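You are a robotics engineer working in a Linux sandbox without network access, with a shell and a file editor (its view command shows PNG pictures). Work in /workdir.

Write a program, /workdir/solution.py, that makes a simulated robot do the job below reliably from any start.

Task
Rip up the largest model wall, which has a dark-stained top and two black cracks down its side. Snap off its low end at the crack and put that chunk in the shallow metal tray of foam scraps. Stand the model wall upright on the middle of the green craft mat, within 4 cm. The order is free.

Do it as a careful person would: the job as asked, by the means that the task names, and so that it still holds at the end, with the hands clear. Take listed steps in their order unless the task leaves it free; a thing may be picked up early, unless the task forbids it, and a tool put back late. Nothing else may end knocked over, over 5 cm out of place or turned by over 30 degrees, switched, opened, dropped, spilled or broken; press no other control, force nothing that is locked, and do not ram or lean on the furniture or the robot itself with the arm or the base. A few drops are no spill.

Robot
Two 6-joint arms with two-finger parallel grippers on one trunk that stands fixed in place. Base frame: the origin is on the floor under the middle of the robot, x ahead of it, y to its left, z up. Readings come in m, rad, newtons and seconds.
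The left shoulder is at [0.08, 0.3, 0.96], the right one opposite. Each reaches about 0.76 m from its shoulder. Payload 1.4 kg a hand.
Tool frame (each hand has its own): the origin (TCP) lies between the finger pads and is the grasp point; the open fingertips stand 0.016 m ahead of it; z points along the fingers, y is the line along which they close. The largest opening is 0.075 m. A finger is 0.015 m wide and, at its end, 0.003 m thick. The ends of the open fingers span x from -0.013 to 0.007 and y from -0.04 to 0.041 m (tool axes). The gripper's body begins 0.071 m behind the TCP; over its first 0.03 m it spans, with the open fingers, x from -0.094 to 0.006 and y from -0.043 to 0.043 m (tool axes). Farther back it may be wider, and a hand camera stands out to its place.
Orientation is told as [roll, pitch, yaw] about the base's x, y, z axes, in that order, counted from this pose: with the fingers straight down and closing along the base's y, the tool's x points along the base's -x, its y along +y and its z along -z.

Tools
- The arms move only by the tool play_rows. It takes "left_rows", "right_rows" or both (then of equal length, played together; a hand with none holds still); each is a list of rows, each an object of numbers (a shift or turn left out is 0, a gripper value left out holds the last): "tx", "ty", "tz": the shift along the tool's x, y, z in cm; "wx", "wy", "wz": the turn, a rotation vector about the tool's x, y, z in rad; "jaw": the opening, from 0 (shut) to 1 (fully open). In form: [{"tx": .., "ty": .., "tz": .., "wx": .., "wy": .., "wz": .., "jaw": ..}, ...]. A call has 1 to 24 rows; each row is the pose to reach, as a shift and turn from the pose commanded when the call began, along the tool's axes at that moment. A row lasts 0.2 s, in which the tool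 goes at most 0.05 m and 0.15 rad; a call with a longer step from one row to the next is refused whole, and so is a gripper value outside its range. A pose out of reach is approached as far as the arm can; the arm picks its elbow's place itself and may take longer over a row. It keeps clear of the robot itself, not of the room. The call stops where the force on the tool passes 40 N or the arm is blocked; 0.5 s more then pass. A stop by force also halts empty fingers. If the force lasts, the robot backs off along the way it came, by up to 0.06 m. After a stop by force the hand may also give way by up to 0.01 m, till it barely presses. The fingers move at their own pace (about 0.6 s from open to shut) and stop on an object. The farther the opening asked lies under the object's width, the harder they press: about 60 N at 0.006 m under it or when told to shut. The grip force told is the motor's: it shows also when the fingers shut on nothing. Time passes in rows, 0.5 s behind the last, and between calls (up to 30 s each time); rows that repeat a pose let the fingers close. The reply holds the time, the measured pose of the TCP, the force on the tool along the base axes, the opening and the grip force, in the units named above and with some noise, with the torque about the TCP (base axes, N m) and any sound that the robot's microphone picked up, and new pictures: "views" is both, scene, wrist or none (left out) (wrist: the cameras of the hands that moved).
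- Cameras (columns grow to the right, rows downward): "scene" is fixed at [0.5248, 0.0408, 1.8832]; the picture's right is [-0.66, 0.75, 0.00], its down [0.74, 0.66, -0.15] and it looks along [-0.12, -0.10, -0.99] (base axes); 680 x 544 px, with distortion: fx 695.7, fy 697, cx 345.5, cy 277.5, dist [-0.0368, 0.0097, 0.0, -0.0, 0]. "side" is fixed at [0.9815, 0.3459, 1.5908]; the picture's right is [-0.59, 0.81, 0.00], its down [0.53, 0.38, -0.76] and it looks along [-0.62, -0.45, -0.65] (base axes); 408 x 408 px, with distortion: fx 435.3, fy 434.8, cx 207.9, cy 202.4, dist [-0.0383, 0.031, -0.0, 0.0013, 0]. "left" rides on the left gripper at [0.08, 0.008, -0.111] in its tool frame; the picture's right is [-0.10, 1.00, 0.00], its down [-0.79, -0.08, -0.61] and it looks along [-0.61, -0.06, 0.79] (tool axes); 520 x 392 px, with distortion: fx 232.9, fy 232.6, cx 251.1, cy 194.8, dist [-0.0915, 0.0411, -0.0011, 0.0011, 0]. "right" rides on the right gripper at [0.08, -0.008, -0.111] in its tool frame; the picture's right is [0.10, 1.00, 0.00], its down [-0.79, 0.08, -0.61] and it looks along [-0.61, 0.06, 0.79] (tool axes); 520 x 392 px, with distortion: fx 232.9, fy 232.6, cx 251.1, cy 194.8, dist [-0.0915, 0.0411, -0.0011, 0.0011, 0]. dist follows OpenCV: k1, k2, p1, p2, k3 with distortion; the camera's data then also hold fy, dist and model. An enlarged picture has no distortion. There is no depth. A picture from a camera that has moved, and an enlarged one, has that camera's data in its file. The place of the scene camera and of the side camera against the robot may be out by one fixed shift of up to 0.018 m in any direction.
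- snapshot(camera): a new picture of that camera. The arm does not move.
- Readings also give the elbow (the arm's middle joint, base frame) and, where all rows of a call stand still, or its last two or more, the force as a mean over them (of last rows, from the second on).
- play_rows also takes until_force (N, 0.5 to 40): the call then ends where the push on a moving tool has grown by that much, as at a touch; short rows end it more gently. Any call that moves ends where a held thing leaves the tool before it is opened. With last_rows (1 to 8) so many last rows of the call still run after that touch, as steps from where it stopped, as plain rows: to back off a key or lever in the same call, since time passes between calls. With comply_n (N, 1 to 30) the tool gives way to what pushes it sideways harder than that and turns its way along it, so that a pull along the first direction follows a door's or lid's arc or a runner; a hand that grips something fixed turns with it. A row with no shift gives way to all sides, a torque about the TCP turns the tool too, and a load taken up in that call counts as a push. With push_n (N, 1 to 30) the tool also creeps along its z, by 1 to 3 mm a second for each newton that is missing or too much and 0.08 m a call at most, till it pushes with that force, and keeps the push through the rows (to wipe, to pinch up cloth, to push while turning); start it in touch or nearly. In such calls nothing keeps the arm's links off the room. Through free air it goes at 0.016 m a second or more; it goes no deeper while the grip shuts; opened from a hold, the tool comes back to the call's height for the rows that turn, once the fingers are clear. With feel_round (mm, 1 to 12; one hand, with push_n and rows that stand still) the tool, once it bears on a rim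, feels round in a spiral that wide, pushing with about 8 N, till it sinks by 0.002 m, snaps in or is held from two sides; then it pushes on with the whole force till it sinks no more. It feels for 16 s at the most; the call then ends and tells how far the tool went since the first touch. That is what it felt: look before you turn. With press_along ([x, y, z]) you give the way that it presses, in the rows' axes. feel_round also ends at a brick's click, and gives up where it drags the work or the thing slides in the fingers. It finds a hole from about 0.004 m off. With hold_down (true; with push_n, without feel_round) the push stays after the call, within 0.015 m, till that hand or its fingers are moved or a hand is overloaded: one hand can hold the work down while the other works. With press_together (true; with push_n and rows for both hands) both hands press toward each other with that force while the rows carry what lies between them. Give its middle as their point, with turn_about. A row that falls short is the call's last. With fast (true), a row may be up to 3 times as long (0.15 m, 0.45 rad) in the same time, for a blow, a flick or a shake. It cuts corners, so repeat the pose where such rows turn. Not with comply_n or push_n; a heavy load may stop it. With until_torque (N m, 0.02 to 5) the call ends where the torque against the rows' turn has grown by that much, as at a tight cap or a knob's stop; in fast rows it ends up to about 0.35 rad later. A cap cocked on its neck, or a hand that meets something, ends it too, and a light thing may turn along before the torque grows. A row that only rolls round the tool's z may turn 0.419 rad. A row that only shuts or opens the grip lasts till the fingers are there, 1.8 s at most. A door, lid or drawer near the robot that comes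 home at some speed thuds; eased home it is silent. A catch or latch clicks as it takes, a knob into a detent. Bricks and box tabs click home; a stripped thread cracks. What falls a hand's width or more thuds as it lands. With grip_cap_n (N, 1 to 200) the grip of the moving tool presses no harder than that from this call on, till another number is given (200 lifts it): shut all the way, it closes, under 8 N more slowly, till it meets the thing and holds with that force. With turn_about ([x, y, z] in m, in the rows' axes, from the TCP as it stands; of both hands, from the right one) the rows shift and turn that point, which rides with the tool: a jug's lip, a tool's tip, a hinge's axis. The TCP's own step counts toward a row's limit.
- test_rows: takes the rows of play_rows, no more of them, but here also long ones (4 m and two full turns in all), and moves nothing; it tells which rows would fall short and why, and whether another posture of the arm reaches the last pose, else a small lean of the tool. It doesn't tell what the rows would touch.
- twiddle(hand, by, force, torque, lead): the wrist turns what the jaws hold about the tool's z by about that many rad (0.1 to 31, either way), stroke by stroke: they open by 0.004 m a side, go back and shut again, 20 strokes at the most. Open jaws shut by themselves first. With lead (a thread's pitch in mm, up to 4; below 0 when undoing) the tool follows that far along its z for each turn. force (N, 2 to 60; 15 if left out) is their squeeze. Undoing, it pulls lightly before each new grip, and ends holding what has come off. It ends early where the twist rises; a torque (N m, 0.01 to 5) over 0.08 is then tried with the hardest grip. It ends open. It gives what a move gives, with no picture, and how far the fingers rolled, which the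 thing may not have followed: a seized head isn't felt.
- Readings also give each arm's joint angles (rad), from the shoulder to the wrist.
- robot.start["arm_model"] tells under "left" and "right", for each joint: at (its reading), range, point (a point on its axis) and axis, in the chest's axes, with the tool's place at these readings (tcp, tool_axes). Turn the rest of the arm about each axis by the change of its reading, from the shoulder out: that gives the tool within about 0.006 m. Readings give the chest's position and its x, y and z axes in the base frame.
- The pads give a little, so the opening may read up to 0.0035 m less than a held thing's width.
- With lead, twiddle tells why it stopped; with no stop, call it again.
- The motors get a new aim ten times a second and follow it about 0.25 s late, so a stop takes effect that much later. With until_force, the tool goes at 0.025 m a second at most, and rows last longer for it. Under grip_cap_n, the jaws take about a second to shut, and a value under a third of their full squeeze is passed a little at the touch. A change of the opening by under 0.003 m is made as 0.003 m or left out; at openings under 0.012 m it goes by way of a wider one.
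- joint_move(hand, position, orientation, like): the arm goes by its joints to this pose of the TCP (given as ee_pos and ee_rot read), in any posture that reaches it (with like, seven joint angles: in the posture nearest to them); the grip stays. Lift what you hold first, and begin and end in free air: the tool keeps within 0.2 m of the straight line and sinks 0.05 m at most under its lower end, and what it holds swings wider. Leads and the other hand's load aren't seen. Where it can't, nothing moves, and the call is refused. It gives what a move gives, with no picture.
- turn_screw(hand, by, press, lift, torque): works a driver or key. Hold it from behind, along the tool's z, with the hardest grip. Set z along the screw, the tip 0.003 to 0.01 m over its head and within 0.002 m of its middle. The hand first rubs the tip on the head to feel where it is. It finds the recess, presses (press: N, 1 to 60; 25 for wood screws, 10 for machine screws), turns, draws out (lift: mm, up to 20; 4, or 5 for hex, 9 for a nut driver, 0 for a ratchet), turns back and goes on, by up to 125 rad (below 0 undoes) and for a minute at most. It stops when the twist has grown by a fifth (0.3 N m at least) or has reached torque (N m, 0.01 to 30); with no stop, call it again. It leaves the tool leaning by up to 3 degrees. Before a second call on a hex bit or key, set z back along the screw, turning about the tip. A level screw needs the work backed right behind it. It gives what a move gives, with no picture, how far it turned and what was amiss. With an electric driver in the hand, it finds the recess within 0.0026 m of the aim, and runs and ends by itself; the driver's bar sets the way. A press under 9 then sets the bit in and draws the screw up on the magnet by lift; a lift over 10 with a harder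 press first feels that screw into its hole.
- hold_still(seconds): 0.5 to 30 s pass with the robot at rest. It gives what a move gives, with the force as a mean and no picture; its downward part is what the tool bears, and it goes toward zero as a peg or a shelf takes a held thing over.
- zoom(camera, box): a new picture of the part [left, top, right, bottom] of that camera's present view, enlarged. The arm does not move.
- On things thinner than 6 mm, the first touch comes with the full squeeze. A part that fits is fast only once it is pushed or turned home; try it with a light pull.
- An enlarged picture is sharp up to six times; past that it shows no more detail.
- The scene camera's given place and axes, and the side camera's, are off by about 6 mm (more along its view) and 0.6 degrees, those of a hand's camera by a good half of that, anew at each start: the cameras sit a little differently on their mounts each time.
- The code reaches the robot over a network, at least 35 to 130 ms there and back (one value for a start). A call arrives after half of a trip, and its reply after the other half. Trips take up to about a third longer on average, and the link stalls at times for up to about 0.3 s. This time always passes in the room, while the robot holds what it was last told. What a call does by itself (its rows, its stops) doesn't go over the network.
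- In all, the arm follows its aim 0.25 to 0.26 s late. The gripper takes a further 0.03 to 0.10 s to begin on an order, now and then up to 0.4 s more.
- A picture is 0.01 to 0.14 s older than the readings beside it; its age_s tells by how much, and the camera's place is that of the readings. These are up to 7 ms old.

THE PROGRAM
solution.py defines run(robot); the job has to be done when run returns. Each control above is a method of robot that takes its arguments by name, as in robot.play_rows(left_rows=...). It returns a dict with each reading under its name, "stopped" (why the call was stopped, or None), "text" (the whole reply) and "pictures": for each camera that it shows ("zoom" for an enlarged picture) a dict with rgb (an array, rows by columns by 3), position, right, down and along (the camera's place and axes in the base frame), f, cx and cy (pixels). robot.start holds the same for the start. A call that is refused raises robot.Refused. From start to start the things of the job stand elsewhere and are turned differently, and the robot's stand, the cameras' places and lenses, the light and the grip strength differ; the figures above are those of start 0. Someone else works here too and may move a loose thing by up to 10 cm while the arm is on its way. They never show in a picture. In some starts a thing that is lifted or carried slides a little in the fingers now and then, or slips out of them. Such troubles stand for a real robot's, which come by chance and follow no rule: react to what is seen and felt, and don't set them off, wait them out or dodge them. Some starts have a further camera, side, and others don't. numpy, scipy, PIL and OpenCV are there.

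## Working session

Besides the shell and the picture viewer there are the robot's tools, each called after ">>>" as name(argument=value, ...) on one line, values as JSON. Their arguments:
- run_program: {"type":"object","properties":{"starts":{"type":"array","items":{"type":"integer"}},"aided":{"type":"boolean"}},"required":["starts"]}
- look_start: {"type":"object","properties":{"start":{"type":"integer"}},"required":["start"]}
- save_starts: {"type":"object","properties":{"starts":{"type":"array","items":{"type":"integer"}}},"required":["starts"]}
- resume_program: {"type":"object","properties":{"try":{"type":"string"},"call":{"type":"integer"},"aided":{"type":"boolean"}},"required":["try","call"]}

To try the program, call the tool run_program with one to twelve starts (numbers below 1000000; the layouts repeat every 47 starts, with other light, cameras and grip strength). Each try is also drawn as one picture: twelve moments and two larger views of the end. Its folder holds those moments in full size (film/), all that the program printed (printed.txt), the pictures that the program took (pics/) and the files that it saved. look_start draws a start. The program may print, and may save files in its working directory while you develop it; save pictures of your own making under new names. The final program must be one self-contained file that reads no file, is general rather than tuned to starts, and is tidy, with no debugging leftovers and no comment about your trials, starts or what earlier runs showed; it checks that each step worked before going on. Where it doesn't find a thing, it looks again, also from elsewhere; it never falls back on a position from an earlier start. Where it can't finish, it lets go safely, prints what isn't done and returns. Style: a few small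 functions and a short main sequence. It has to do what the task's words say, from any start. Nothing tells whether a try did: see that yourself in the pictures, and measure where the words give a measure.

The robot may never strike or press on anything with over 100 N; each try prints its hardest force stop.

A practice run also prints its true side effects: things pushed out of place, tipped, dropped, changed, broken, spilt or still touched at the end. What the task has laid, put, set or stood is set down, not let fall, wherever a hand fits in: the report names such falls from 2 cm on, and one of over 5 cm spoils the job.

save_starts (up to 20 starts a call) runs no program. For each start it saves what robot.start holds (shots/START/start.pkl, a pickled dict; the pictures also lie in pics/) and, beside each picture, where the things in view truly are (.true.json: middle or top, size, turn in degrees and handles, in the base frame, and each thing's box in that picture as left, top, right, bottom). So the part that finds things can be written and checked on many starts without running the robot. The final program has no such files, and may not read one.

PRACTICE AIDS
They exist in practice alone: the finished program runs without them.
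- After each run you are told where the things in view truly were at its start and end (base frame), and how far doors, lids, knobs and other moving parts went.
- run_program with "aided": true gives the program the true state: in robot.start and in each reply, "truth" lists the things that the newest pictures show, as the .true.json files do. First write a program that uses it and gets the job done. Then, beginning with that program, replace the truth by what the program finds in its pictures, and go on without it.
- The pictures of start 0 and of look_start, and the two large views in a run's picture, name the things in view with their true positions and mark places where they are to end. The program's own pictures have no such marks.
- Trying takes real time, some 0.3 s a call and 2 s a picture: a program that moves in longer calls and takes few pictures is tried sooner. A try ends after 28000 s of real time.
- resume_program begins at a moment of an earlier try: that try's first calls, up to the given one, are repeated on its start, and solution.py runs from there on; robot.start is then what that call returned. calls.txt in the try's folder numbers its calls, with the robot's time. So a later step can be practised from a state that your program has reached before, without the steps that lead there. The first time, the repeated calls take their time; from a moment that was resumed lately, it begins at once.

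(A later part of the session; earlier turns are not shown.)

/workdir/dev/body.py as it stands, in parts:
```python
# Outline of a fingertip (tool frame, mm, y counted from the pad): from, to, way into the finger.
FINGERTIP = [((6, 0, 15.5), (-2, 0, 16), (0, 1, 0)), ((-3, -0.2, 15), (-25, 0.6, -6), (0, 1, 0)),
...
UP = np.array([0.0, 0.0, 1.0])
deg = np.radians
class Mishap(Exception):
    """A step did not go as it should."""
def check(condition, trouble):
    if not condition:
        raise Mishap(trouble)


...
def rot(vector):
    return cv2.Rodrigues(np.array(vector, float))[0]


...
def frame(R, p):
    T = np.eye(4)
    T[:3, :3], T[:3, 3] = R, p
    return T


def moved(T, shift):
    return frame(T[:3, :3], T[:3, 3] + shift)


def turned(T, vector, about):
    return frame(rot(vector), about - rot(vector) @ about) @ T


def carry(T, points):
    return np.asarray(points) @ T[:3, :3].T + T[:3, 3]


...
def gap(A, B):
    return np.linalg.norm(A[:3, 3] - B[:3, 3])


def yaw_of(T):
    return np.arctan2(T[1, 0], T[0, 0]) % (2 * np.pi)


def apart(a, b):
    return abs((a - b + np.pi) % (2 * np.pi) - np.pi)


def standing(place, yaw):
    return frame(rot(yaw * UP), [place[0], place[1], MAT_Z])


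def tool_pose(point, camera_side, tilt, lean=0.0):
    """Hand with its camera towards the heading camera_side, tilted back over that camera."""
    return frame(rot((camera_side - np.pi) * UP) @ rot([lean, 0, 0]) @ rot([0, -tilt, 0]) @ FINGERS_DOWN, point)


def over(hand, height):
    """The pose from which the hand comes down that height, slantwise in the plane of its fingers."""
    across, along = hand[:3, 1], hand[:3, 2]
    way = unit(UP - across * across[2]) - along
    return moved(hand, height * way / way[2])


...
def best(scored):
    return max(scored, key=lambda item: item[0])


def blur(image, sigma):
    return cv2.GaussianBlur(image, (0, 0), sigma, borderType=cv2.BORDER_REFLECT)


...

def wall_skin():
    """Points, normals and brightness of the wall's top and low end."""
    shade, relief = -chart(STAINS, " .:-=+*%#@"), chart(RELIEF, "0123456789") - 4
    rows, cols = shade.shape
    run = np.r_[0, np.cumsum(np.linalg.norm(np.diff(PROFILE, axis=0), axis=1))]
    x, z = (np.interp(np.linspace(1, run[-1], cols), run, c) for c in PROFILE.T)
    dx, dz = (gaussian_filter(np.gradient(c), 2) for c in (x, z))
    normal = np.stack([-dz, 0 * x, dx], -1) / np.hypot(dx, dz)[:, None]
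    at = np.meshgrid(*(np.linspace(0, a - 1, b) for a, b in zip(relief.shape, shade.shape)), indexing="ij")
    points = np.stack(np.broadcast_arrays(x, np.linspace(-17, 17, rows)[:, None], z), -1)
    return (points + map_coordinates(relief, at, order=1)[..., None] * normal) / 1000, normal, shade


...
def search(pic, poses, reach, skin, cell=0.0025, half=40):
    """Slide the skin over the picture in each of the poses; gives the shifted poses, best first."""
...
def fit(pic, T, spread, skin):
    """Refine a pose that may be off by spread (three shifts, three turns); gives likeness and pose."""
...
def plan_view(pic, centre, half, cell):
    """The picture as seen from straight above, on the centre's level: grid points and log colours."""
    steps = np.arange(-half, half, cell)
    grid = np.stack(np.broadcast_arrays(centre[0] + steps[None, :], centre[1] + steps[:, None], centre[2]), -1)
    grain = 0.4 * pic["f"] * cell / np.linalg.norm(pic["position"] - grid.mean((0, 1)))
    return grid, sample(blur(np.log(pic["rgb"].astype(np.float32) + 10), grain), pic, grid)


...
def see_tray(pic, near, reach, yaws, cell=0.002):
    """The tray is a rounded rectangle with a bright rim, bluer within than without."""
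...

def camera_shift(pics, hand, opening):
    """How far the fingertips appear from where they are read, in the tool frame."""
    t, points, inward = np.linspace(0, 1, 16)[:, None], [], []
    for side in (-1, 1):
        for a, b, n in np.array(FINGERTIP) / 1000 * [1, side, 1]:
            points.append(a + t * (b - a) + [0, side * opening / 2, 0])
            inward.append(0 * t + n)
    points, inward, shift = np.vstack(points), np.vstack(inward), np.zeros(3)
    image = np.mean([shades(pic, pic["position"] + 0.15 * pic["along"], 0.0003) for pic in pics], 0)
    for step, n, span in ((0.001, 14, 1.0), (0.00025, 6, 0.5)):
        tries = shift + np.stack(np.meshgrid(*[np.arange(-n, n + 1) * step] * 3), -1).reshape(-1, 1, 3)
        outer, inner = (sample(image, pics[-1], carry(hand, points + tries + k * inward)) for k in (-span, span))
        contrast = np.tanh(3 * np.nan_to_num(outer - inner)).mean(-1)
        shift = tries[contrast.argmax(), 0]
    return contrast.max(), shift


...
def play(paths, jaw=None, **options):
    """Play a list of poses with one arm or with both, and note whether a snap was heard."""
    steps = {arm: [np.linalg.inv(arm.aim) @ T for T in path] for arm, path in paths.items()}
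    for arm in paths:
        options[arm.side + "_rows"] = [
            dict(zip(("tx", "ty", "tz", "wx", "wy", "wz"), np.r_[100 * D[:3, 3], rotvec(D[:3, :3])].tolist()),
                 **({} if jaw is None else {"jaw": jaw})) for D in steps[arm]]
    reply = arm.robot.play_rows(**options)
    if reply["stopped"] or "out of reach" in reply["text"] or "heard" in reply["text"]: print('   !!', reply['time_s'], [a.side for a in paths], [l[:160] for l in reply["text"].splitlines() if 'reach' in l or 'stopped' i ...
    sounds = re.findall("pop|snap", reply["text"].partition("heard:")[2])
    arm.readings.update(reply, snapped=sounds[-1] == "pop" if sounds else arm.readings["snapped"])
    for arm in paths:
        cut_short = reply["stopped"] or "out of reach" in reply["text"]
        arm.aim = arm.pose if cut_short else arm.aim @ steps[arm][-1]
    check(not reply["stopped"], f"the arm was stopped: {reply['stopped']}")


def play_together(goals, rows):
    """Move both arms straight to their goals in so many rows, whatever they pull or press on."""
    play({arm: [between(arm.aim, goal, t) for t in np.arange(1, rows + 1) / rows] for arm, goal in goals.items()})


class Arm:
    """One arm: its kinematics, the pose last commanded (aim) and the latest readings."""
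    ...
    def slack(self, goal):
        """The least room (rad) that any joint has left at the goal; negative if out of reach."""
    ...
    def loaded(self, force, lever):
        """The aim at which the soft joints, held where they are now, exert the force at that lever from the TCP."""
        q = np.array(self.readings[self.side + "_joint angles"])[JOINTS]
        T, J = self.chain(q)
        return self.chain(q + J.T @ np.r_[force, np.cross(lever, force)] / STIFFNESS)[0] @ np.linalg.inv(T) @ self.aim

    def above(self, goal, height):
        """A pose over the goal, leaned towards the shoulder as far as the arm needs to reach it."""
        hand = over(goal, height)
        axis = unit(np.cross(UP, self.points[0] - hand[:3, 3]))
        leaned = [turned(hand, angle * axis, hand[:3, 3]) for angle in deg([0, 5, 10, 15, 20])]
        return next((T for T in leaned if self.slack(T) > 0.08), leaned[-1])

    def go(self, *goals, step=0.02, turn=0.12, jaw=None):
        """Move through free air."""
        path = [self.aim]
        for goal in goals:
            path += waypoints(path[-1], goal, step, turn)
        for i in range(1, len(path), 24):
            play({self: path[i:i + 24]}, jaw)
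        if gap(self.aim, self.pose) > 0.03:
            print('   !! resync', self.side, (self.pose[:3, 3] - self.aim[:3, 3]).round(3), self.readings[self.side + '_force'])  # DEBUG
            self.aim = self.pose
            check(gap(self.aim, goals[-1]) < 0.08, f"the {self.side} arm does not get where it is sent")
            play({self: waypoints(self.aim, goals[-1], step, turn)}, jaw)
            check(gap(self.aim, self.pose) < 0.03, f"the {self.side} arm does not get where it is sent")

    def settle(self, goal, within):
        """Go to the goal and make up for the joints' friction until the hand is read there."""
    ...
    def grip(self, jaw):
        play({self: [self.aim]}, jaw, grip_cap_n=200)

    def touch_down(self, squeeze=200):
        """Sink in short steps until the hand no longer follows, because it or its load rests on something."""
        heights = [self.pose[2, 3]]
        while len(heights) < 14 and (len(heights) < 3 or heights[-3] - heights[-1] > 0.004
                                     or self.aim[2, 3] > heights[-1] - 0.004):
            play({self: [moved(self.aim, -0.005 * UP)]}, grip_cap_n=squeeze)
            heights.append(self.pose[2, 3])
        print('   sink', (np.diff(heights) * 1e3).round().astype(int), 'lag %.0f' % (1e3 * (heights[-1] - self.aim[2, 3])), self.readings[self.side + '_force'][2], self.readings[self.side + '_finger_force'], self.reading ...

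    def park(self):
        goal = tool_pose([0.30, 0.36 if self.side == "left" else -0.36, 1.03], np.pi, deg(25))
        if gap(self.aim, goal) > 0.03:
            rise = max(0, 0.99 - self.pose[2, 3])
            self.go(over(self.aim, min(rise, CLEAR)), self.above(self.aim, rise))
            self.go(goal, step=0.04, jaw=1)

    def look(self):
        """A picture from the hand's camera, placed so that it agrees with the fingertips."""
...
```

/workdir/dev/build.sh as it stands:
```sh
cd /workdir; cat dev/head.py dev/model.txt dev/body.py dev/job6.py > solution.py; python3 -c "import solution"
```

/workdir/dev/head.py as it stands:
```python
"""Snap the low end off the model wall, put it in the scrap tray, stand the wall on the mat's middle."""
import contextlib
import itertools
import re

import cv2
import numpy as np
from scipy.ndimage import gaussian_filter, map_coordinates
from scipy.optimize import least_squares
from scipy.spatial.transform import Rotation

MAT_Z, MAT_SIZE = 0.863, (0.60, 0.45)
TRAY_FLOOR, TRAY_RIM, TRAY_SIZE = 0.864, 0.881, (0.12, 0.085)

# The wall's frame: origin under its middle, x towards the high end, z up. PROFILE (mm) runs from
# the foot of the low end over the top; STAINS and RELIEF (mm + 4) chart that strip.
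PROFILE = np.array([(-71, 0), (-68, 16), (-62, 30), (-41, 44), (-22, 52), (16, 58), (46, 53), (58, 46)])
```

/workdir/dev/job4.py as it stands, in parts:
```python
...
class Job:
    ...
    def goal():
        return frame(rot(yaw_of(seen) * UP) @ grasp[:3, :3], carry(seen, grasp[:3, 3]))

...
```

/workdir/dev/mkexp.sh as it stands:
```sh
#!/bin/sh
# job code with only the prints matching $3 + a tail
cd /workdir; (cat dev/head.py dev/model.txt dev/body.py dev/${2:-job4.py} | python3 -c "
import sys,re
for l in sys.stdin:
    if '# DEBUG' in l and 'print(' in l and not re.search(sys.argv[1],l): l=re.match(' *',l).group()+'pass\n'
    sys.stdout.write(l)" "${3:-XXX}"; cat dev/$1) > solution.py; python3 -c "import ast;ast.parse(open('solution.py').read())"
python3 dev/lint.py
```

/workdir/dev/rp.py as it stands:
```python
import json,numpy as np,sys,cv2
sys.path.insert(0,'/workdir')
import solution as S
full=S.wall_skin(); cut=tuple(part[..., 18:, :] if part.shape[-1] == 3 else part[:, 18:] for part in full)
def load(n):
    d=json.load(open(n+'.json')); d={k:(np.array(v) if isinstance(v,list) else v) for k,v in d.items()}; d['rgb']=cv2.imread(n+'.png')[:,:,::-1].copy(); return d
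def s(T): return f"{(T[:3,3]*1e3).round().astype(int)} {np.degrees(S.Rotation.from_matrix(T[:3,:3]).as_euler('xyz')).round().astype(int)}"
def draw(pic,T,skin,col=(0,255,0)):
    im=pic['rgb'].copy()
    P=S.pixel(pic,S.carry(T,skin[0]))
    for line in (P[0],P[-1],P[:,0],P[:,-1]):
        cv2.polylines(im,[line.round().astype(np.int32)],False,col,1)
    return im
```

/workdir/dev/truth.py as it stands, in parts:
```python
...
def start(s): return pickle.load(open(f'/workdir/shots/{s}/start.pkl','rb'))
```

View /workdir/dev/tmp.png

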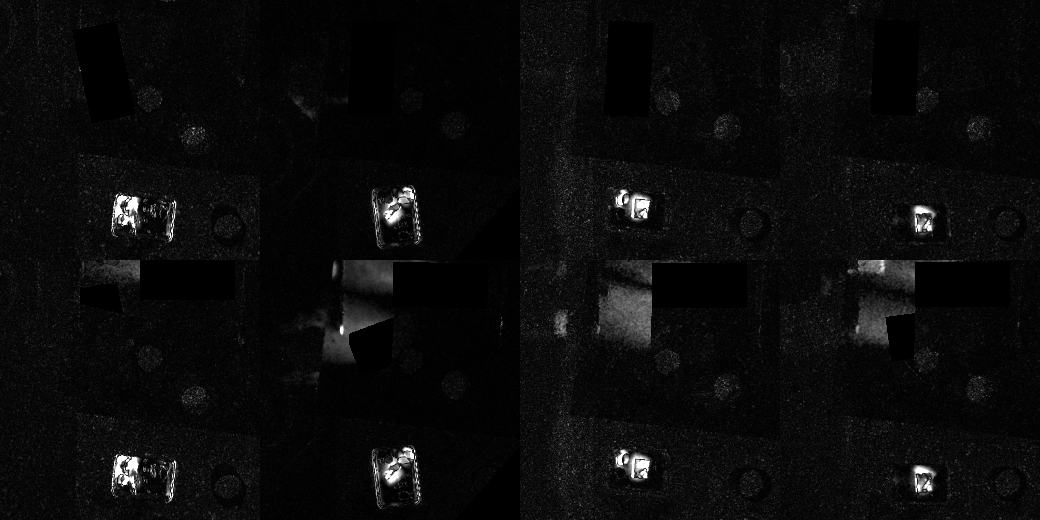

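```bash
cd /workdir && python3 - <<'EOF'
s=open('dev/body.py').read()
s=s.replace('''def camera_shift(''','''def see_newcomer(now, earlier, near, reach, cell=0.002):
    """The spot that differs most from all earlier pictures, soft shadows and the wall (given with each) aside."""
    def bare(pic, wall):
        grid, view = plan_view(pic, near, reach, cell)
        view[(np.abs(carry(np.linalg.inv(wall), grid)[..., :2]) < (0.085, 0.035)).all(-1)] = np.nan
        return grid.reshape(-1, 3), view

    points, view = bare(*now)
    changes = [bare(*old)[1] - view for old in earlier]
    change = np.fmin.reduce([np.abs(c - blur(np.nan_to_num(c), 2.5)).mean(-1) for c in changes])
    change = np.clip(np.nan_to_num(change) / 0.06 - 0.7, 0, 1)
    patch = blur(change, 4)
    weight = change.ravel() * (np.linalg.norm(points - points[patch.argmax()], axis=-1) < 0.032) + 1e-9
    x, y = np.linalg.eigh(np.cov(points[:, :2].T, aweights=weight))[1][:, 1]
    return patch.max(), standing(np.average(points, 0, weight), np.arctan2(y, x))


def camera_shift(''')
s=s.replace('snapped=sounds[-1] == "pop" if sounds else arm.readings["snapped"]','loose=sounds[-1] == "pop" if sounds else arm.readings["loose"]')
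s=s.replace('''and note whether a snap was heard."""''','''and listen for the low end popping off or snapping back."""''')
s=s.replace('''        while len(heights) < 14 and (len(heights) < 3 or heights[-3] - heights[-1] > 0.004
                                     or self.aim[2, 3] > heights[-1] - 0.004):
            play({self: [moved(self.aim, -0.005 * UP)]}, grip_cap_n=squeeze)
            heights.append(self.pose[2, 3])
''','''        for _ in range(20):
            stalled = len(heights) > 2 and heights[-3] - heights[-1] < 0.004
            if heights[-1] - self.aim[2, 3] > (0.004 if stalled else 0.02):
                break
            play({self: [moved(self.aim, -0.005 * UP)]}, grip_cap_n=squeeze)
            heights.append(self.pose[2, 3])
''')
open('dev/body.py','w').write(s)
EOF
cat > dev/job7.py <<'EOF'


# ---------------------------------------------------------------- the job

HOVER, CLEAR, LIFT = 0.08, 0.045, 0.035
# From the mat's middle: where both hands can work on the wall, and where it is to end.
SPOT, SPOT_YAW, MIDDLE = np.array([-0.145, 0.10, 0]), deg(273), np.array([0.003, -0.003, 0])
# How far a pose of the wall may be off (three shifts, three turns).
ON_MAT = (0.01, 0.01, 0.0005, 0.01, 0.01, 0.15)
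FIRST_LOOK = (0.015, 0.015, 0.015, 0.05, 0.05, 0.1)
NEXT_LOOK = (0.002, 0.002, 0.002, 0.02, 0.02, 0.03)
# Tin, cord, dryer, bottles, small wall and cup: x and y from the mat's middle, radius, height.
CLUTTER = np.array([(0.016, 0.219, 0.03, 0.077), (-0.03, -0.09, 0.06, 0.03), (-0.072, -0.165, 0.025, 0.05),
                    (-0.03, -0.27, 0.08, 0.075), (-0.16, 0.535, 0.05, 0.1), (-0.04, 0.53, 0.05, 0.06),
                    (0.09, 0.41, 0.04, 0.08)])
# The hand's camera and the lowest corners of its body: place in the tool frame, radius.
HAND_PARTS = np.array([(0.08, 0, -0.111, 0.022), (0.006, 0.043, -0.071, 0.005), (0.006, -0.043, -0.071, 0.005)])
# Grasps in the wall's frame: the point to carry it by, the hand that holds it down, the hand before its low end.
CARRY = (0.005, 0, 0.043)
HOLD = tool_pose([-0.02, 0, 0.031], 0, deg(45))
PINCH = tool_pose([-0.097, 0, 0.022], np.pi, deg(45))


def show(tag, T):  # DEBUG
    print(tag, (T[:3, 3] * 1e3).round().astype(int), np.degrees(Rotation.from_matrix(T[:3, :3]).as_euler('xyz')).round().astype(int))  # DEBUG


class Job:
    """The arms and what is known about the bench, in the fixed camera's places."""

    def __init__(self, robot):
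        self.robot, self.readings = robot, dict(robot.start, loose=False)
        self.arms = self.right, self.left = Arm(robot, "right", self.readings), Arm(robot, "left", self.readings)
        self.mat = self.wall = None
        self.snapped = self.has_chunk = False
        self.album = []  # pictures in which the chunk lies nowhere, each with the wall's pose

    @property
    def skin(self):
        return wall_skin(whole=not self.snapped)


def views(job):
    """Pictures of the bench from one place after another, with the arms out of the way."""
    free = [job.right] if job.has_chunk else job.arms
    for arm in free:
        arm.park()
    for camera in ("scene", "side"):
        if camera in job.robot.start["pictures"]:
            yield job.robot.snapshot(camera=camera)["pictures"][camera]
    for arm, y in zip(free, (-0.12, 0.12)):
        arm.go(tool_pose([0.38, y, 1.03], np.pi, deg(25)), step=0.04)
        pic = arm.look()
        arm.park()
        yield pic


def find(job, name, see, enough):
    """The pose of a thing, from the first view that shows it well enough."""
    for pic in views(job):
        score, pose = see(pic)
        show(f'{name} {score:.2f}', pose)  # DEBUG
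        if score > enough:
            if name == "wall":
                job.wall = pose
            if name != "mat" and (job.has_chunk or not job.readings["loose"]):
                job.album.append((pic, job.wall))
            return pose
    raise Mishap(f"the {name} is not in sight")


def find_wall(job):
    def see(pic):
        poses = [standing(job.mat + [-0.05, 0.08, 0], yaw) for yaw in deg(np.arange(0, 360, 6))]
        return best(fit(pic, T, ON_MAT, job.skin) for T in search(pic, poses, 0.3, job.skin)[:5])

    return find(job, "wall", see, 0.7)


def find_tray(job):
    near = np.r_[job.mat[:2] + [-0.05, 0.39], TRAY_RIM]
    return find(job, "tray", lambda pic: see_tray(pic, near, 0.2, deg(np.arange(0, 180, 4))), 0.68)


def find_chunk(job, near, reach):
    def see(pic):
        at_start = [(old, job.album[0][1]) for old in job.robot.start["pictures"].values()]
        earlier = [old for old in job.album + at_start if np.allclose(old[0]["position"], pic["position"])]
        if not earlier:
            return 0, np.eye(4)
        return see_newcomer((pic, job.wall), earlier, np.r_[near[:2], MAT_Z + 0.012], reach)

    return find(job, "chunk", see, 0.25)


def eye_wall(job, arm, wall, first=False):
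    """The wall's pose as this arm's camera sees it."""
    pic, guesses = arm.look(), [wall]
    if first:
        turns = [wall @ frame(rot(angle * UP), 0) for angle in (0, -0.1, 0.1)]
        guesses = [search(pic, [moved(T, dz * UP) for T in turns], 0.05, job.skin)[0] for dz in (0, -0.018, 0.018)]
    score, wall = best(fit(pic, T, FIRST_LOOK if first else NEXT_LOOK, job.skin) for T in guesses)
    show(f'  {arm.side} eye {score:.2f}', wall)  # DEBUG
    check(score > (0.65 if first else 0.5), "the wall is not where it was")
    return wall


def eye_tray(arm, tray):
    """The tray's pose as this arm's camera sees it."""
    pic, yaws = arm.look(), yaw_of(tray) + deg(np.arange(-9, 10, 3))
    score, tray = best(see_tray(pic, tray[:3, 3] + dz * UP, 0.04, yaws) for dz in np.arange(-0.021, 0.022, 0.003))
    show(f'  tray eye {score:.2f}', tray)  # DEBUG
    check(score > 0.48, "the tray is not where it was")
    return tray


def holds(arm):
    """Whether the fingers are shut on something as thick as the wall."""
    return 0.031 < arm.opening < 0.041


def approach(job, arm, wall, grasp):
    """Hover over the wall that the fixed camera saw; gives its pose as this arm sees it."""
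    arm.go(*(arm.above(moved(wall @ grasp, arm.offset), height) for height in (HOVER + 0.03, HOVER)), step=0.04)
    return eye_wall(job, arm, moved(wall, arm.offset), first=True)


def take_wall(job, arm, wall, grasp):
    """Grip the wall, and learn from it how this arm's places differ from the fixed camera's."""
    def hand_at(T):
        return frame(rot(yaw_of(T) * UP) @ grasp[:3, :3], carry(T, grasp[:3, 3]))

    seen = approach(job, arm, wall, grasp)
    if gap(seen, moved(wall, arm.offset)) > 0.02:
        check(gap(find_wall(job), wall) < 0.005, "the wall has been moved")
        arm.offset = seen[:3, 3] - wall[:3, 3]
        seen = approach(job, arm, wall, grasp)
    arm.go(over(hand_at(seen), CLEAR))
    seen = eye_wall(job, arm, seen)
    arm.settle(hand_at(seen), 0.004)
    arm.grip(0)
    check(holds(arm), "the fingers missed the wall")
    arm.offset = seen[:3, 3] - wall[:3, 3]


def can(job, arm, hand):
    """Whether the arm reaches this pose with its hand clear of the tall things round the mat."""
    parts = carry(hand, HAND_PARTS[:, :3]) - job.mat
    beside = np.linalg.norm(parts[:, None, :2] - CLUTTER[:, :2], axis=-1) - CLUTTER[:, 2]
    room = np.maximum(beside, parts[:, 2:] - CLUTTER[:, 3]) - HAND_PARTS[:, 3:]
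    hand = moved(hand, arm.offset)
    return room.min() > 0.01 and arm.slack(hand) > 0.15 and arm.slack(moved(hand, CLEAR * UP)) > 0.05


def plan_move(job, wall, goal):
    """The arm, its grasp on the wall and the hand's last pose that leave the wall most nearly at the goal."""
    options = []
    for arm, side, tilt in itertools.product(job.arms, (0, np.pi), deg([15, 30, 45, 55])):
        # The wall squares itself to fingers that close on it a little askew or leaning.
        askew = sorted(itertools.product(deg([0, 12, -12]), deg([0, 10, -10, 20, -20, 30, -30])), key=np.linalg.norm)
        takes = ((np.hypot(*off), tool_pose(CARRY, side + off[0], tilt, off[1])) for off in askew)
        puts = ((abs(miss), standing(goal[:3, 3], yaw_of(goal) + miss) @ tool_pose(CARRY, side, tilt))
                for miss in sorted(deg(np.arange(-180, 180, 10)), key=abs))
        take = next((option for option in takes if can(job, arm, wall @ option[1])), None)
        put = take and next((option for option in puts if can(job, arm, option[1])), None)
        if put:
            cost = 2 * (put[0] > 0) + put[0] + 4 * take[0] + 0.1 * abs(tilt - deg(35)) + (arm is job.left)
            options.append((-cost, arm, take[1], put[1], np.degrees([side, tilt, take[0], put[0]]).round().astype(int)))
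    check(options, "the wall is out of reach")
    print('plan', best(options)[1].side, best(options)[4])  # DEBUG
    return best(options)[1:4]


def carry_path(start, end):
    """Up and across; the hand turns on the half of the way that is nearer to the robot."""
    far = start if start[0, 3] > end[0, 3] else end
    halfway = frame(far[:3, :3], (start[:3, 3] + end[:3, 3]) / 2)
    return [moved(T, LIFT * UP) for T in (start, halfway, end)]


def stand_wall(job, goal, leeway):
    """Pick and place the wall until it is seen standing at the goal."""
    for _ in range(5):
        wall = find_wall(job)
        if gap(wall, goal) < 0.016 and apart(yaw_of(wall), yaw_of(goal)) < leeway:
            return
        arm, grasp, put = plan_move(job, wall, goal)
        take_wall(job, arm, wall, grasp)
        arm.go(*carry_path(arm.pose, moved(put, arm.offset)), step=0.015, turn=0.1)
        check(holds(arm), "the wall slipped out of the fingers")
        arm.touch_down(squeeze=8)  # in a light grip the wall settles flat instead of bearing on its low end
        arm.grip(0.9)
    raise Mishap("the wall does not come to stand in its place")


def pinch_low_end(job, wall):
    """Creep up to the low end until the closing fingers catch its edge, and pinch it a step farther in."""
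    arm, seen = job.left, approach(job, job.left, wall, PINCH)

    def catches(step):
        arm.grip(0.75)
        arm.go(moved(arm.aim, step * seen[:3, 0]))
        arm.grip(0.35)
        print('  probe %.1f %.1f %.1f:' % tuple(1e3 * (np.linalg.inv(seen) @ arm.pose)[:3, 3]), arm.opening)  # DEBUG
        return holds(arm)

    for height in (0.055, 0.03, 0.015):
        arm.settle(over(arm.leaned(seen @ PINCH, seen[:3, 0]), height), 0.003)
        seen = eye_wall(job, arm, seen)
    arm.settle(arm.leaned(seen @ PINCH, seen[:3, 0]), 0.003)
    arm.offset = seen[:3, 3] - wall[:3, 3]
    check(not all(catches(step) for step in (0, -0.008, -0.005, -0.005)), "the fingers don't clear the low end")
    check(any(catches(0.0025) for _ in range(10)) and catches(0.003), "the fingers missed the low end")
    arm.grip(0)
    return -seen[:3, 0]


def snap(job, outward):
    """Hold the wall down, lift the pinched end ever harder until it gives, and draw it away."""
    left, right = job.left, job.right
    pinch, hold, span, height = left.aim, right.aim, gap(left.pose, right.pose), left.pose[2, 3]
    loads = [{left: left.loaded(force * (UP + 0.4 * outward), -0.02 * outward),
              right: right.loaded(-1.25 * force * UP, 0.02 * outward)} for force in range(5, 30, 2)]
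    for load in loads:
        if job.readings["loose"] or left.pose[2, 3] > height + 0.025:
            break
        play_together(load, 3)
    print('  lifted', 3 + 2 * [l is load for l in loads].index(True), 'rise %.0f' % (1e3 * (left.pose[2, 3] - height)))  # DEBUG
    play_together({left: moved(pinch, 0.04 * outward + 0.015 * UP), right: hold}, 10)
    print('  drawn %.0f' % (1e3 * (gap(left.pose, right.pose) - span)), left.opening)  # DEBUG
    check(gap(left.pose, right.pose) > span + 0.02 and holds(left), "the low end did not come away")
    job.snapped = job.has_chunk = job.readings["loose"] = True


def snap_off_end(job):
    """snap the low end off the wall"""
    job.mat = find(job, "mat", see_mat, 0.25)[:3, 3]
    if job.snapped:
        return
    for arm in job.arms:
        arm.look()
    stand_wall(job, standing(job.mat + SPOT, SPOT_YAW), deg(12))
    take_wall(job, job.right, job.wall, turned(HOLD, (SPOT_YAW - yaw_of(job.wall)) * UP, HOLD[:3, 3]))
    snap(job, pinch_low_end(job, standing(job.wall[:3, 3], SPOT_YAW)))
    job.right.grip(0.9)


def hand_for(job, thing, height, ahead, tilts):
    """A pose of the left hand at a thing, closing as nearly across it as the arm and the clutter allow."""
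    ways = sorted(itertools.product(deg(np.arange(130, 271, 10)), deg(tilts)),
                  key=lambda way: abs(np.sin(way[0] - yaw_of(thing))) + way[1])
    hands = (tool_pose(np.r_[thing[:2, 3], height] + rot(side * UP) @ [ahead, 0, 0], side, tilt) for side, tilt in ways)
    hand = next((hand for hand in hands if can(job, job.left, hand)), None)
    check(hand is not None, "the left hand can't get there")
    show('hand', hand)  # DEBUG
    return hand


def in_tray(chunk, tray):
    return (np.abs(carry(np.linalg.inv(tray), chunk[:3, 3])[:2]) < np.array(TRAY_SIZE) / 2 - 0.005).all()


def pick_up(job, chunk):
    """Take the chunk from where it lies, with the fingertips right down on the bench."""
    arm = job.left
    hand = moved(hand_for(job, chunk, MAT_Z + 0.016, 0.006, [15, 25, 35]), arm.offset)
    arm.go(arm.above(hand, HOVER + 0.03), over(hand, CLEAR), step=0.04)
    arm.settle(moved(hand, 0.02 * UP), 0.004)
    arm.touch_down()
    arm.grip(0)
    print('  picked', arm.opening)  # DEBUG
    check(0.003 < arm.opening < 0.05, "the fingers missed the chunk")
    job.has_chunk = True


def lay_in_tray(job):
    """Carry the chunk low over the bench and set it down in the tray; gives the tray's pose."""
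    arm, height = job.left, TRAY_FLOOR + 0.024
    waiting = moved(tool_pose(np.r_[job.mat[:2] + [-0.15, 0.24], height + LIFT], np.pi, deg(45)), arm.offset)
    arm.go(moved(arm.aim, (waiting[2, 3] - arm.aim[2, 3]) * UP), waiting, step=0.015, turn=0.1)
    tray = find_tray(job)
    hand = hand_for(job, tray, height, 0.018, [25, 35, 45])
    arm.go(moved(hand, arm.offset + LIFT * UP), step=0.015, turn=0.1)
    hand = moved(hand, eye_tray(arm, moved(tray, arm.offset))[:3, 3] - tray[:3, 3])
    arm.go(moved(hand, 0.027 * UP))
    arm.settle(moved(hand, 0.016 * UP), 0.003)
    check(arm.opening > 0.003, "the chunk slipped out of the fingers")
    arm.touch_down()
    arm.grip(min(1, arm.opening / 0.075 + 0.15))
    job.has_chunk = False
    return tray


def put_chunk_in_tray(job):
    """put the chunk in the tray"""
    check(job.snapped, "the low end is still on the wall")
    if not job.has_chunk:
        stand_on_middle(job)
        chunk = find_chunk(job, job.mat + [-0.1, 0.22, 0], 0.26)
        if in_tray(chunk, find_tray(job)):
            return
        pick_up(job, chunk)
    tray = lay_in_tray(job)
    check(in_tray(find_chunk(job, tray[:3, 3], 0.08), tray), "the chunk is not in the tray")


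def stand_on_middle(job):
    """stand the wall on the middle of the mat"""
    check(job.mat is not None, "the mat has not been found")
    stand_wall(job, standing(job.mat + MIDDLE, np.pi), np.pi)


def let_go(job, keep_chunk):
    """Set down whatever the hands hold and take them away."""
    job.snapped = job.snapped or job.readings["loose"]
    job.has_chunk = job.has_chunk and keep_chunk and job.left.opening > 0.003
    arms = [job.right] if job.has_chunk else [job.left, job.right]
    for arm in arms:
        with contextlib.suppress(Mishap, job.robot.Refused):
            if 0.003 < arm.opening < 0.05:
                arm.touch_down(squeeze=8)
        with contextlib.suppress(Mishap, job.robot.Refused):
            arm.grip(0.8 if arm.opening < 0.06 else 1)
    for arm in arms:
        with contextlib.suppress(Mishap, job.robot.Refused):
            arm.park()


def run(robot):
    job = Job(robot)
    for step in (snap_off_end, put_chunk_in_tray, stand_on_middle):
        for tries_left in (4, 3, 2, 1, 0):
            try:
                step(job)
                break
            except (Mishap, robot.Refused) as trouble:
                print(f"Trouble: {trouble}")
                let_go(job, keep_chunk=tries_left > 0)
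        else:
            print(f"Not done: {step.__doc__}")
EOF
python3 - <<'EOF'
s=open('/workdir/dev/body.py').read()
s=s.replace('''def wall_skin():
    """Points, normals and brightness of the wall's top and low end."""''','''@functools.cache
def wall_skin(whole):
    """Points, normals and brightness of the wall's top, with or without its low end."""''')
s=s.replace('''    return (points + map_coordinates(relief, at, order=1)[..., None] * normal) / 1000, normal, shade
''','''    points = (points + map_coordinates(relief, at, order=1)[..., None] * normal) / 1000
    first = 0 if whole else LOW_END_COLUMNS
    return points[:, first:], normal[first:], shade[:, first:]
''')
s=s.replace('''    def go(self, *goals''','''    def leaned(self, goal, axis):
        """The goal, rolled about the axis and raised a little as far as the arm needs to reach it."""
        hands = [moved(turned(goal, angle * axis, goal[:3, 3]), 0.02 * angle * UP) for angle in deg([0, 3, 6, 9, 12])]
        return next((T for T in hands if min(self.slack(T), self.slack(over(T, CLEAR))) > 0.2), hands[-1])

    def go(self, *goals''')
s=s.replace('''# Outline of a fingertip''','''LOW_END_COLUMNS = 18
# Outline of a fingertip''',1)
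open('/workdir/dev/body.py','w').write(s)
s=open('/workdir/dev/head.py').read()
s=s.replace('import itertools\n','import functools\nimport itertools\n')
open('/workdir/dev/head.py','w').write(s)
s=open('/workdir/dev/rp.py').read()
s=s.replace("full=S.wall_skin(); cut=tuple(part[..., 18:, :] if part.shape[-1] == 3 else part[:, 18:] for part in full)","full=S.wall_skin(True); cut=S.wall_skin(False)")
open('/workdir/dev/rp.py','w').write(s)
EOF
cat > dev/x7.py <<'EOF'


_lay = lay_in_tray
def lay_in_tray(job):
    if not hasattr(job, 'dropped'):
        job.dropped = True
        k = int(job.readings['time_s'] * 10) % 3
        job.left.go(moved(job.left.aim, [0.01 * k, 0.03 * k, 0.012]))
        job.left.grip(0.7); job.left.grip(0)
        raise Mishap('practice drop')
    return _lay(job)
EOF
sed -i 's/job6.py/job7.py/' dev/build.sh; sh dev/mkexp.sh x7.py job7.py '!!|lifted|drawn|plan|picked|print.tag'; sed -i "s/^\( *\)show(f'  .*/\1pass/; s/^\( *\)show(f'{name}/\1if name == 'chunk': show(f'{name}/" solution.py; python3 -c "import solution"
```

```text
(no output)
```

>>> run_program(starts=[2,4,5])

```text
start 2: the program ran to its end; ended at 185 s after 146 calls; force stops 0; side effects: none; picture: runs/063_start2/film.png
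truly, at the start (base frame, m): cracked wall end middle [0.556, -0.114, 0.883], turned -85.0 degrees; scrap tray middle [0.533, 0.123, 0.871], turned -9.0 degrees; model wall middle [0.561, -0.178, 0.896], turned -85.0 degrees; middle of the craft mat top [0.612, -0.254, 0.863], turned 90.0 degrees; red paint brush middle [0.409, -0.232, 0.867], turned 91.0 degrees; black paint bottle middle [0.45, 0.25, 0.909], turned 65.0 degrees; white paint bottle middle [0.458, 0.308, 0.909], turned 77.0 degrees; grey paint bottle middle [0.45, 0.366, 0.909], turned 89.0 degrees; lid middle [0.45, 0.25, 0.953], turned 65.0 degrees; lid middle [0.458, 0.308, 0.953], turned 77.0 degrees; lid middle [0.45, 0.366, 0.953], turned 89.0 degrees; umber paint bottle middle [0.458, 0.424, 0.909], turned 101.0 degrees; lid middle [0.458, 0.424, 0.953], turned 101.0 degrees; ochre paint bottle middle [0.45, 0.482, 0.909], turned 113.0 degrees; lid middle [0.45, 0.482, 0.953], turned 113.0 degrees; foam offcut middle [0.499, 0.138, 0.869], turned -99.0 degrees
truly, at the end (base frame, m): cracked wall end middle [0.461, 0.079, 0.864], turned 139.0 degrees; scrap tray middle [0.535, 0.127, 0.871], turned -11.0 degrees; model wall middle [0.604, -0.243, 0.895], turned 178.0 degrees; middle of the craft mat top [0.612, -0.254, 0.863], turned 90.0 degrees; lid middle [0.45, 0.366, 0.953], turned 89.0 degrees; lid middle [0.458, 0.308, 0.953], turned 77.0 degrees; lid middle [0.458, 0.424, 0.953], turned 101.0 degrees; grey paint bottle middle [0.45, 0.366, 0.909], turned 89.0 degrees; lid middle [0.45, 0.25, 0.953], turned 65.0 degrees; lid middle [0.45, 0.482, 0.953], turned 113.0 degrees; white paint bottle middle [0.458, 0.308, 0.909], turned 77.0 degrees; umber paint bottle middle [0.458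, 0.424, 0.909], turned 101.0 degrees; black paint bottle middle [0.45, 0.25, 0.909], turned 65.0 degrees; ochre paint bottle middle [0.45, 0.482, 0.909], turned 113.0 degrees; red paint brush middle [0.409, -0.232, 0.867], turned 91.0 degrees; dryer heat switch middle [0.531, -0.424, 0.902], slid to 0.01 (shut 0.0, open 0.02)
truly, parts that move: dryer heat switch slides from 0 (shut) to 20 (open) mm: 10 at the start, 10 to 10 on the way, 10 at the end
plan right [ 0 30 10  0]
   !! 98.9 ['left', 'right'] ['heard: pop']
  lifted 17 rise 82
  drawn 35 0.0358
Trouble: practice drop
plan right [ 0 30  0  0]
Trouble: the wall has been moved
plan right [ 0 30  0  0]
chunk 0.82 [482  54 863] [   0    0 -143]
hand [477  50 879] [-180   15 -140]
  picked 0.0
Trouble: the fingers missed the chunk
chunk 0.88 [519 176 863] [   0    0 -172]

start 4: the program ran to its end; ended at 178 s after 143 calls; force stops 0; side effects: none; picture: runs/063_start4/film.png
truly, at the start (base frame, m): cracked wall end middle [0.599, -0.099, 0.88], turned -164.0 degrees; scrap tray middle [0.49, 0.201, 0.871], turned -22.0 degrees; model wall middle [0.537, -0.117, 0.895], turned -164.0 degrees; middle of the craft mat top [0.562, -0.204, 0.863], turned 90.0 degrees; foam offcut middle [0.455, 0.194, 0.869], turned -112.0 degrees; foam offcut middle [0.461, 0.224, 0.869], turned -112.0 degrees; black paint bottle middle [0.4, 0.3, 0.909], turned 65.0 degrees; lid middle [0.4, 0.3, 0.953], turned 65.0 degrees; red paint brush middle [0.359, -0.182, 0.867], turned 91.0 degrees; white paint bottle middle [0.408, 0.358, 0.909], turned 77.0 degrees; foam offcut middle [0.38, 0.082, 0.861], turned 140.0 degrees; foam offcut middle [0.523, 0.176, 0.869], turned -112.0 degrees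; lid middle [0.408, 0.358, 0.953], turned 77.0 degrees; dryer speed switch middle [0.487, -0.426, 0.91], slid to 0.0 (shut 0.0, open 0.02); small model wall middle [0.52, 0.33, 0.889], turned -84.0 degrees; craft mat middle [0.562, -0.204, 0.861], turned 90.0 degrees
truly, at the end (base frame, m): cracked wall end middle [0.49, 0.208, 0.868], turned 53.0 degrees; scrap tray middle [0.49, 0.201, 0.871], turned -22.0 degrees; model wall middle [0.559, -0.197, 0.895], turned 179.0 degrees; middle of the craft mat top [0.562, -0.204, 0.863], turned 90.0 degrees; lid middle [0.408, 0.358, 0.953], turned 77.0 degrees; lid middle [0.4, 0.416, 0.953], turned 89.0 degrees; lid middle [0.4, 0.3, 0.953], turned 65.0 degrees; white paint bottle middle [0.408, 0.358, 0.909], turned 77.0 degrees; lid middle [0.408, 0.474, 0.953], turned 101.0 degrees; grey paint bottle middle [0.4, 0.416, 0.909], turned 89.0 degrees; black paint bottle middle [0.4, 0.3, 0.909], turned 65.0 degrees; umber paint bottle middle [0.408, 0.474, 0.909], turned 101.0 degrees; lid middle [0.4, 0.532, 0.953], turned 113.0 degrees; dryer heat switch middle [0.481, -0.374, 0.902], slid to 0.01 (shut 0.0, open 0.02); dryer speed switch middle [0.487, -0.426, 0.91], slid to 0.0 (shut 0.0, open 0.02); ochre paint bottle middle [0.4, 0.532, 0.909], turned 113.0 degrees
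truly, parts that move: dryer speed switch slides from 0 (shut) to 20 (open) mm: 0 at the start, 0 to 0 on the way, 0 at the end; dryer heat switch slides from 0 (shut) to 20 (open) mm: 10 at the start, 10 to 10 on the way, 10 at the end
plan right [ 0 30  0  0]
   !! 85.5 ['left', 'right'] ['heard: pop']
  lifted 13 rise 23
  drawn 35 0.0359
Trouble: practice drop
plan right [ 0 30  0  0]
Trouble: the wall is not where it was
plan right [ 0 30  0  0]
chunk 0.83 [427  96 863] [  0   0 177]
hand [421  96 879] [180  15 180]
  picked 0.0086
hand [485 213 888] [180  25 160]
chunk 0.56 [495 206 863] [ 0  0 82]

start 5: the program ran to its end; ended at 208 s after 167 calls; force stops 0; side effects: none; picture: runs/063_start5/film.png
truly, at the start (base frame, m): cracked wall end middle [0.367, -0.004, 0.88], turned 3.0 degrees; scrap tray middle [0.52, 0.23, 0.871], turned 180.0 degrees; model wall middle [0.431, -0.001, 0.895], turned 3.0 degrees; middle of the craft mat top [0.612, -0.154, 0.863], turned 90.0 degrees; dryer heat switch middle [0.531, -0.324, 0.902], slid to 0.01 (shut 0.0, open 0.02); black paint bottle middle [0.45, 0.35, 0.909], turned 65.0 degrees; lid middle [0.45, 0.35, 0.953], turned 65.0 degrees; red paint brush middle [0.409, -0.132, 0.867], turned 91.0 degrees; foam offcut middle [0.48, 0.241, 0.869], turned 90.0 degrees; white paint bottle middle [0.458, 0.408, 0.909], turned 77.0 degrees; lid middle [0.458, 0.408, 0.953], turned 77.0 degrees; hair dryer middle [0.587, -0.369, 0.9], turned 6.0 degrees; grey paint bottle middle [0.45, 0.466, 0.909], turned 89.0 degrees; lid middle [0.45, 0.466, 0.953], turned 89.0 degrees; foam offcut middle [0.55, 0.25, 0.869], turned 90.0 degrees; craft mat middle [0.612, -0.154, 0.861], turned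 90.0 degrees
truly, at the end (base frame, m): cracked wall end middle [0.526, 0.227, 0.881], turned -92.0 degrees; scrap tray middle [0.521, 0.229, 0.871], turned -180.0 degrees; model wall middle [0.603, -0.156, 0.895], turned 175.0 degrees; middle of the craft mat top [0.612, -0.154, 0.863], turned 90.0 degrees; lid middle [0.45, 0.35, 0.953], turned 65.0 degrees; lid middle [0.458, 0.408, 0.953], turned 77.0 degrees; lid middle [0.45, 0.466, 0.953], turned 89.0 degrees; black paint bottle middle [0.45, 0.35, 0.909], turned 65.0 degrees; white paint bottle middle [0.458, 0.408, 0.909], turned 77.0 degrees; grey paint bottle middle [0.45, 0.466, 0.909], turned 89.0 degrees; lid middle [0.458, 0.524, 0.953], turned 101.0 degrees; umber paint bottle middle [0.458, 0.524, 0.909], turned 101.0 degrees; foam offcut middle [0.481, 0.24, 0.869], turned 90.0 degrees; dryer speed switch middle [0.548, -0.346, 0.91], slid to 0.0 (shut 0.0, open 0.02); lid middle [0.45, 0.582, 0.953], turned 113.0 degrees; dryer heat switch middle [0.553, -0.294, 0.902], slid to 0.01 (shut 0.0, open 0.02)
truly, parts that move: dryer heat switch slides from 0 (shut) to 20 (open) mm: 10 at the start, 10 to 10 on the way, 10 at the end; dryer speed switch slides from 0 (shut) to 20 (open) mm: 0 at the start, 0 to 0 on the way, 0 at the end
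plan left [180  30   0   0]
   !! 95.5 ['left', 'right'] ['heard: pop']
  lifted 5 rise 1
  drawn 34 0.0359
Trouble: practice drop
plan right [ 0 45  0  0]
plan right [ 0 30  0  0]
chunk 0.66 [470  65 863] [   0    0 -171]
hand [464  64 879] [-180   15 -170]
  picked 0.0084
hand [485 218 888] [180  25 180]
chunk 0.69 [501 205 863] [  0   0 144]
```

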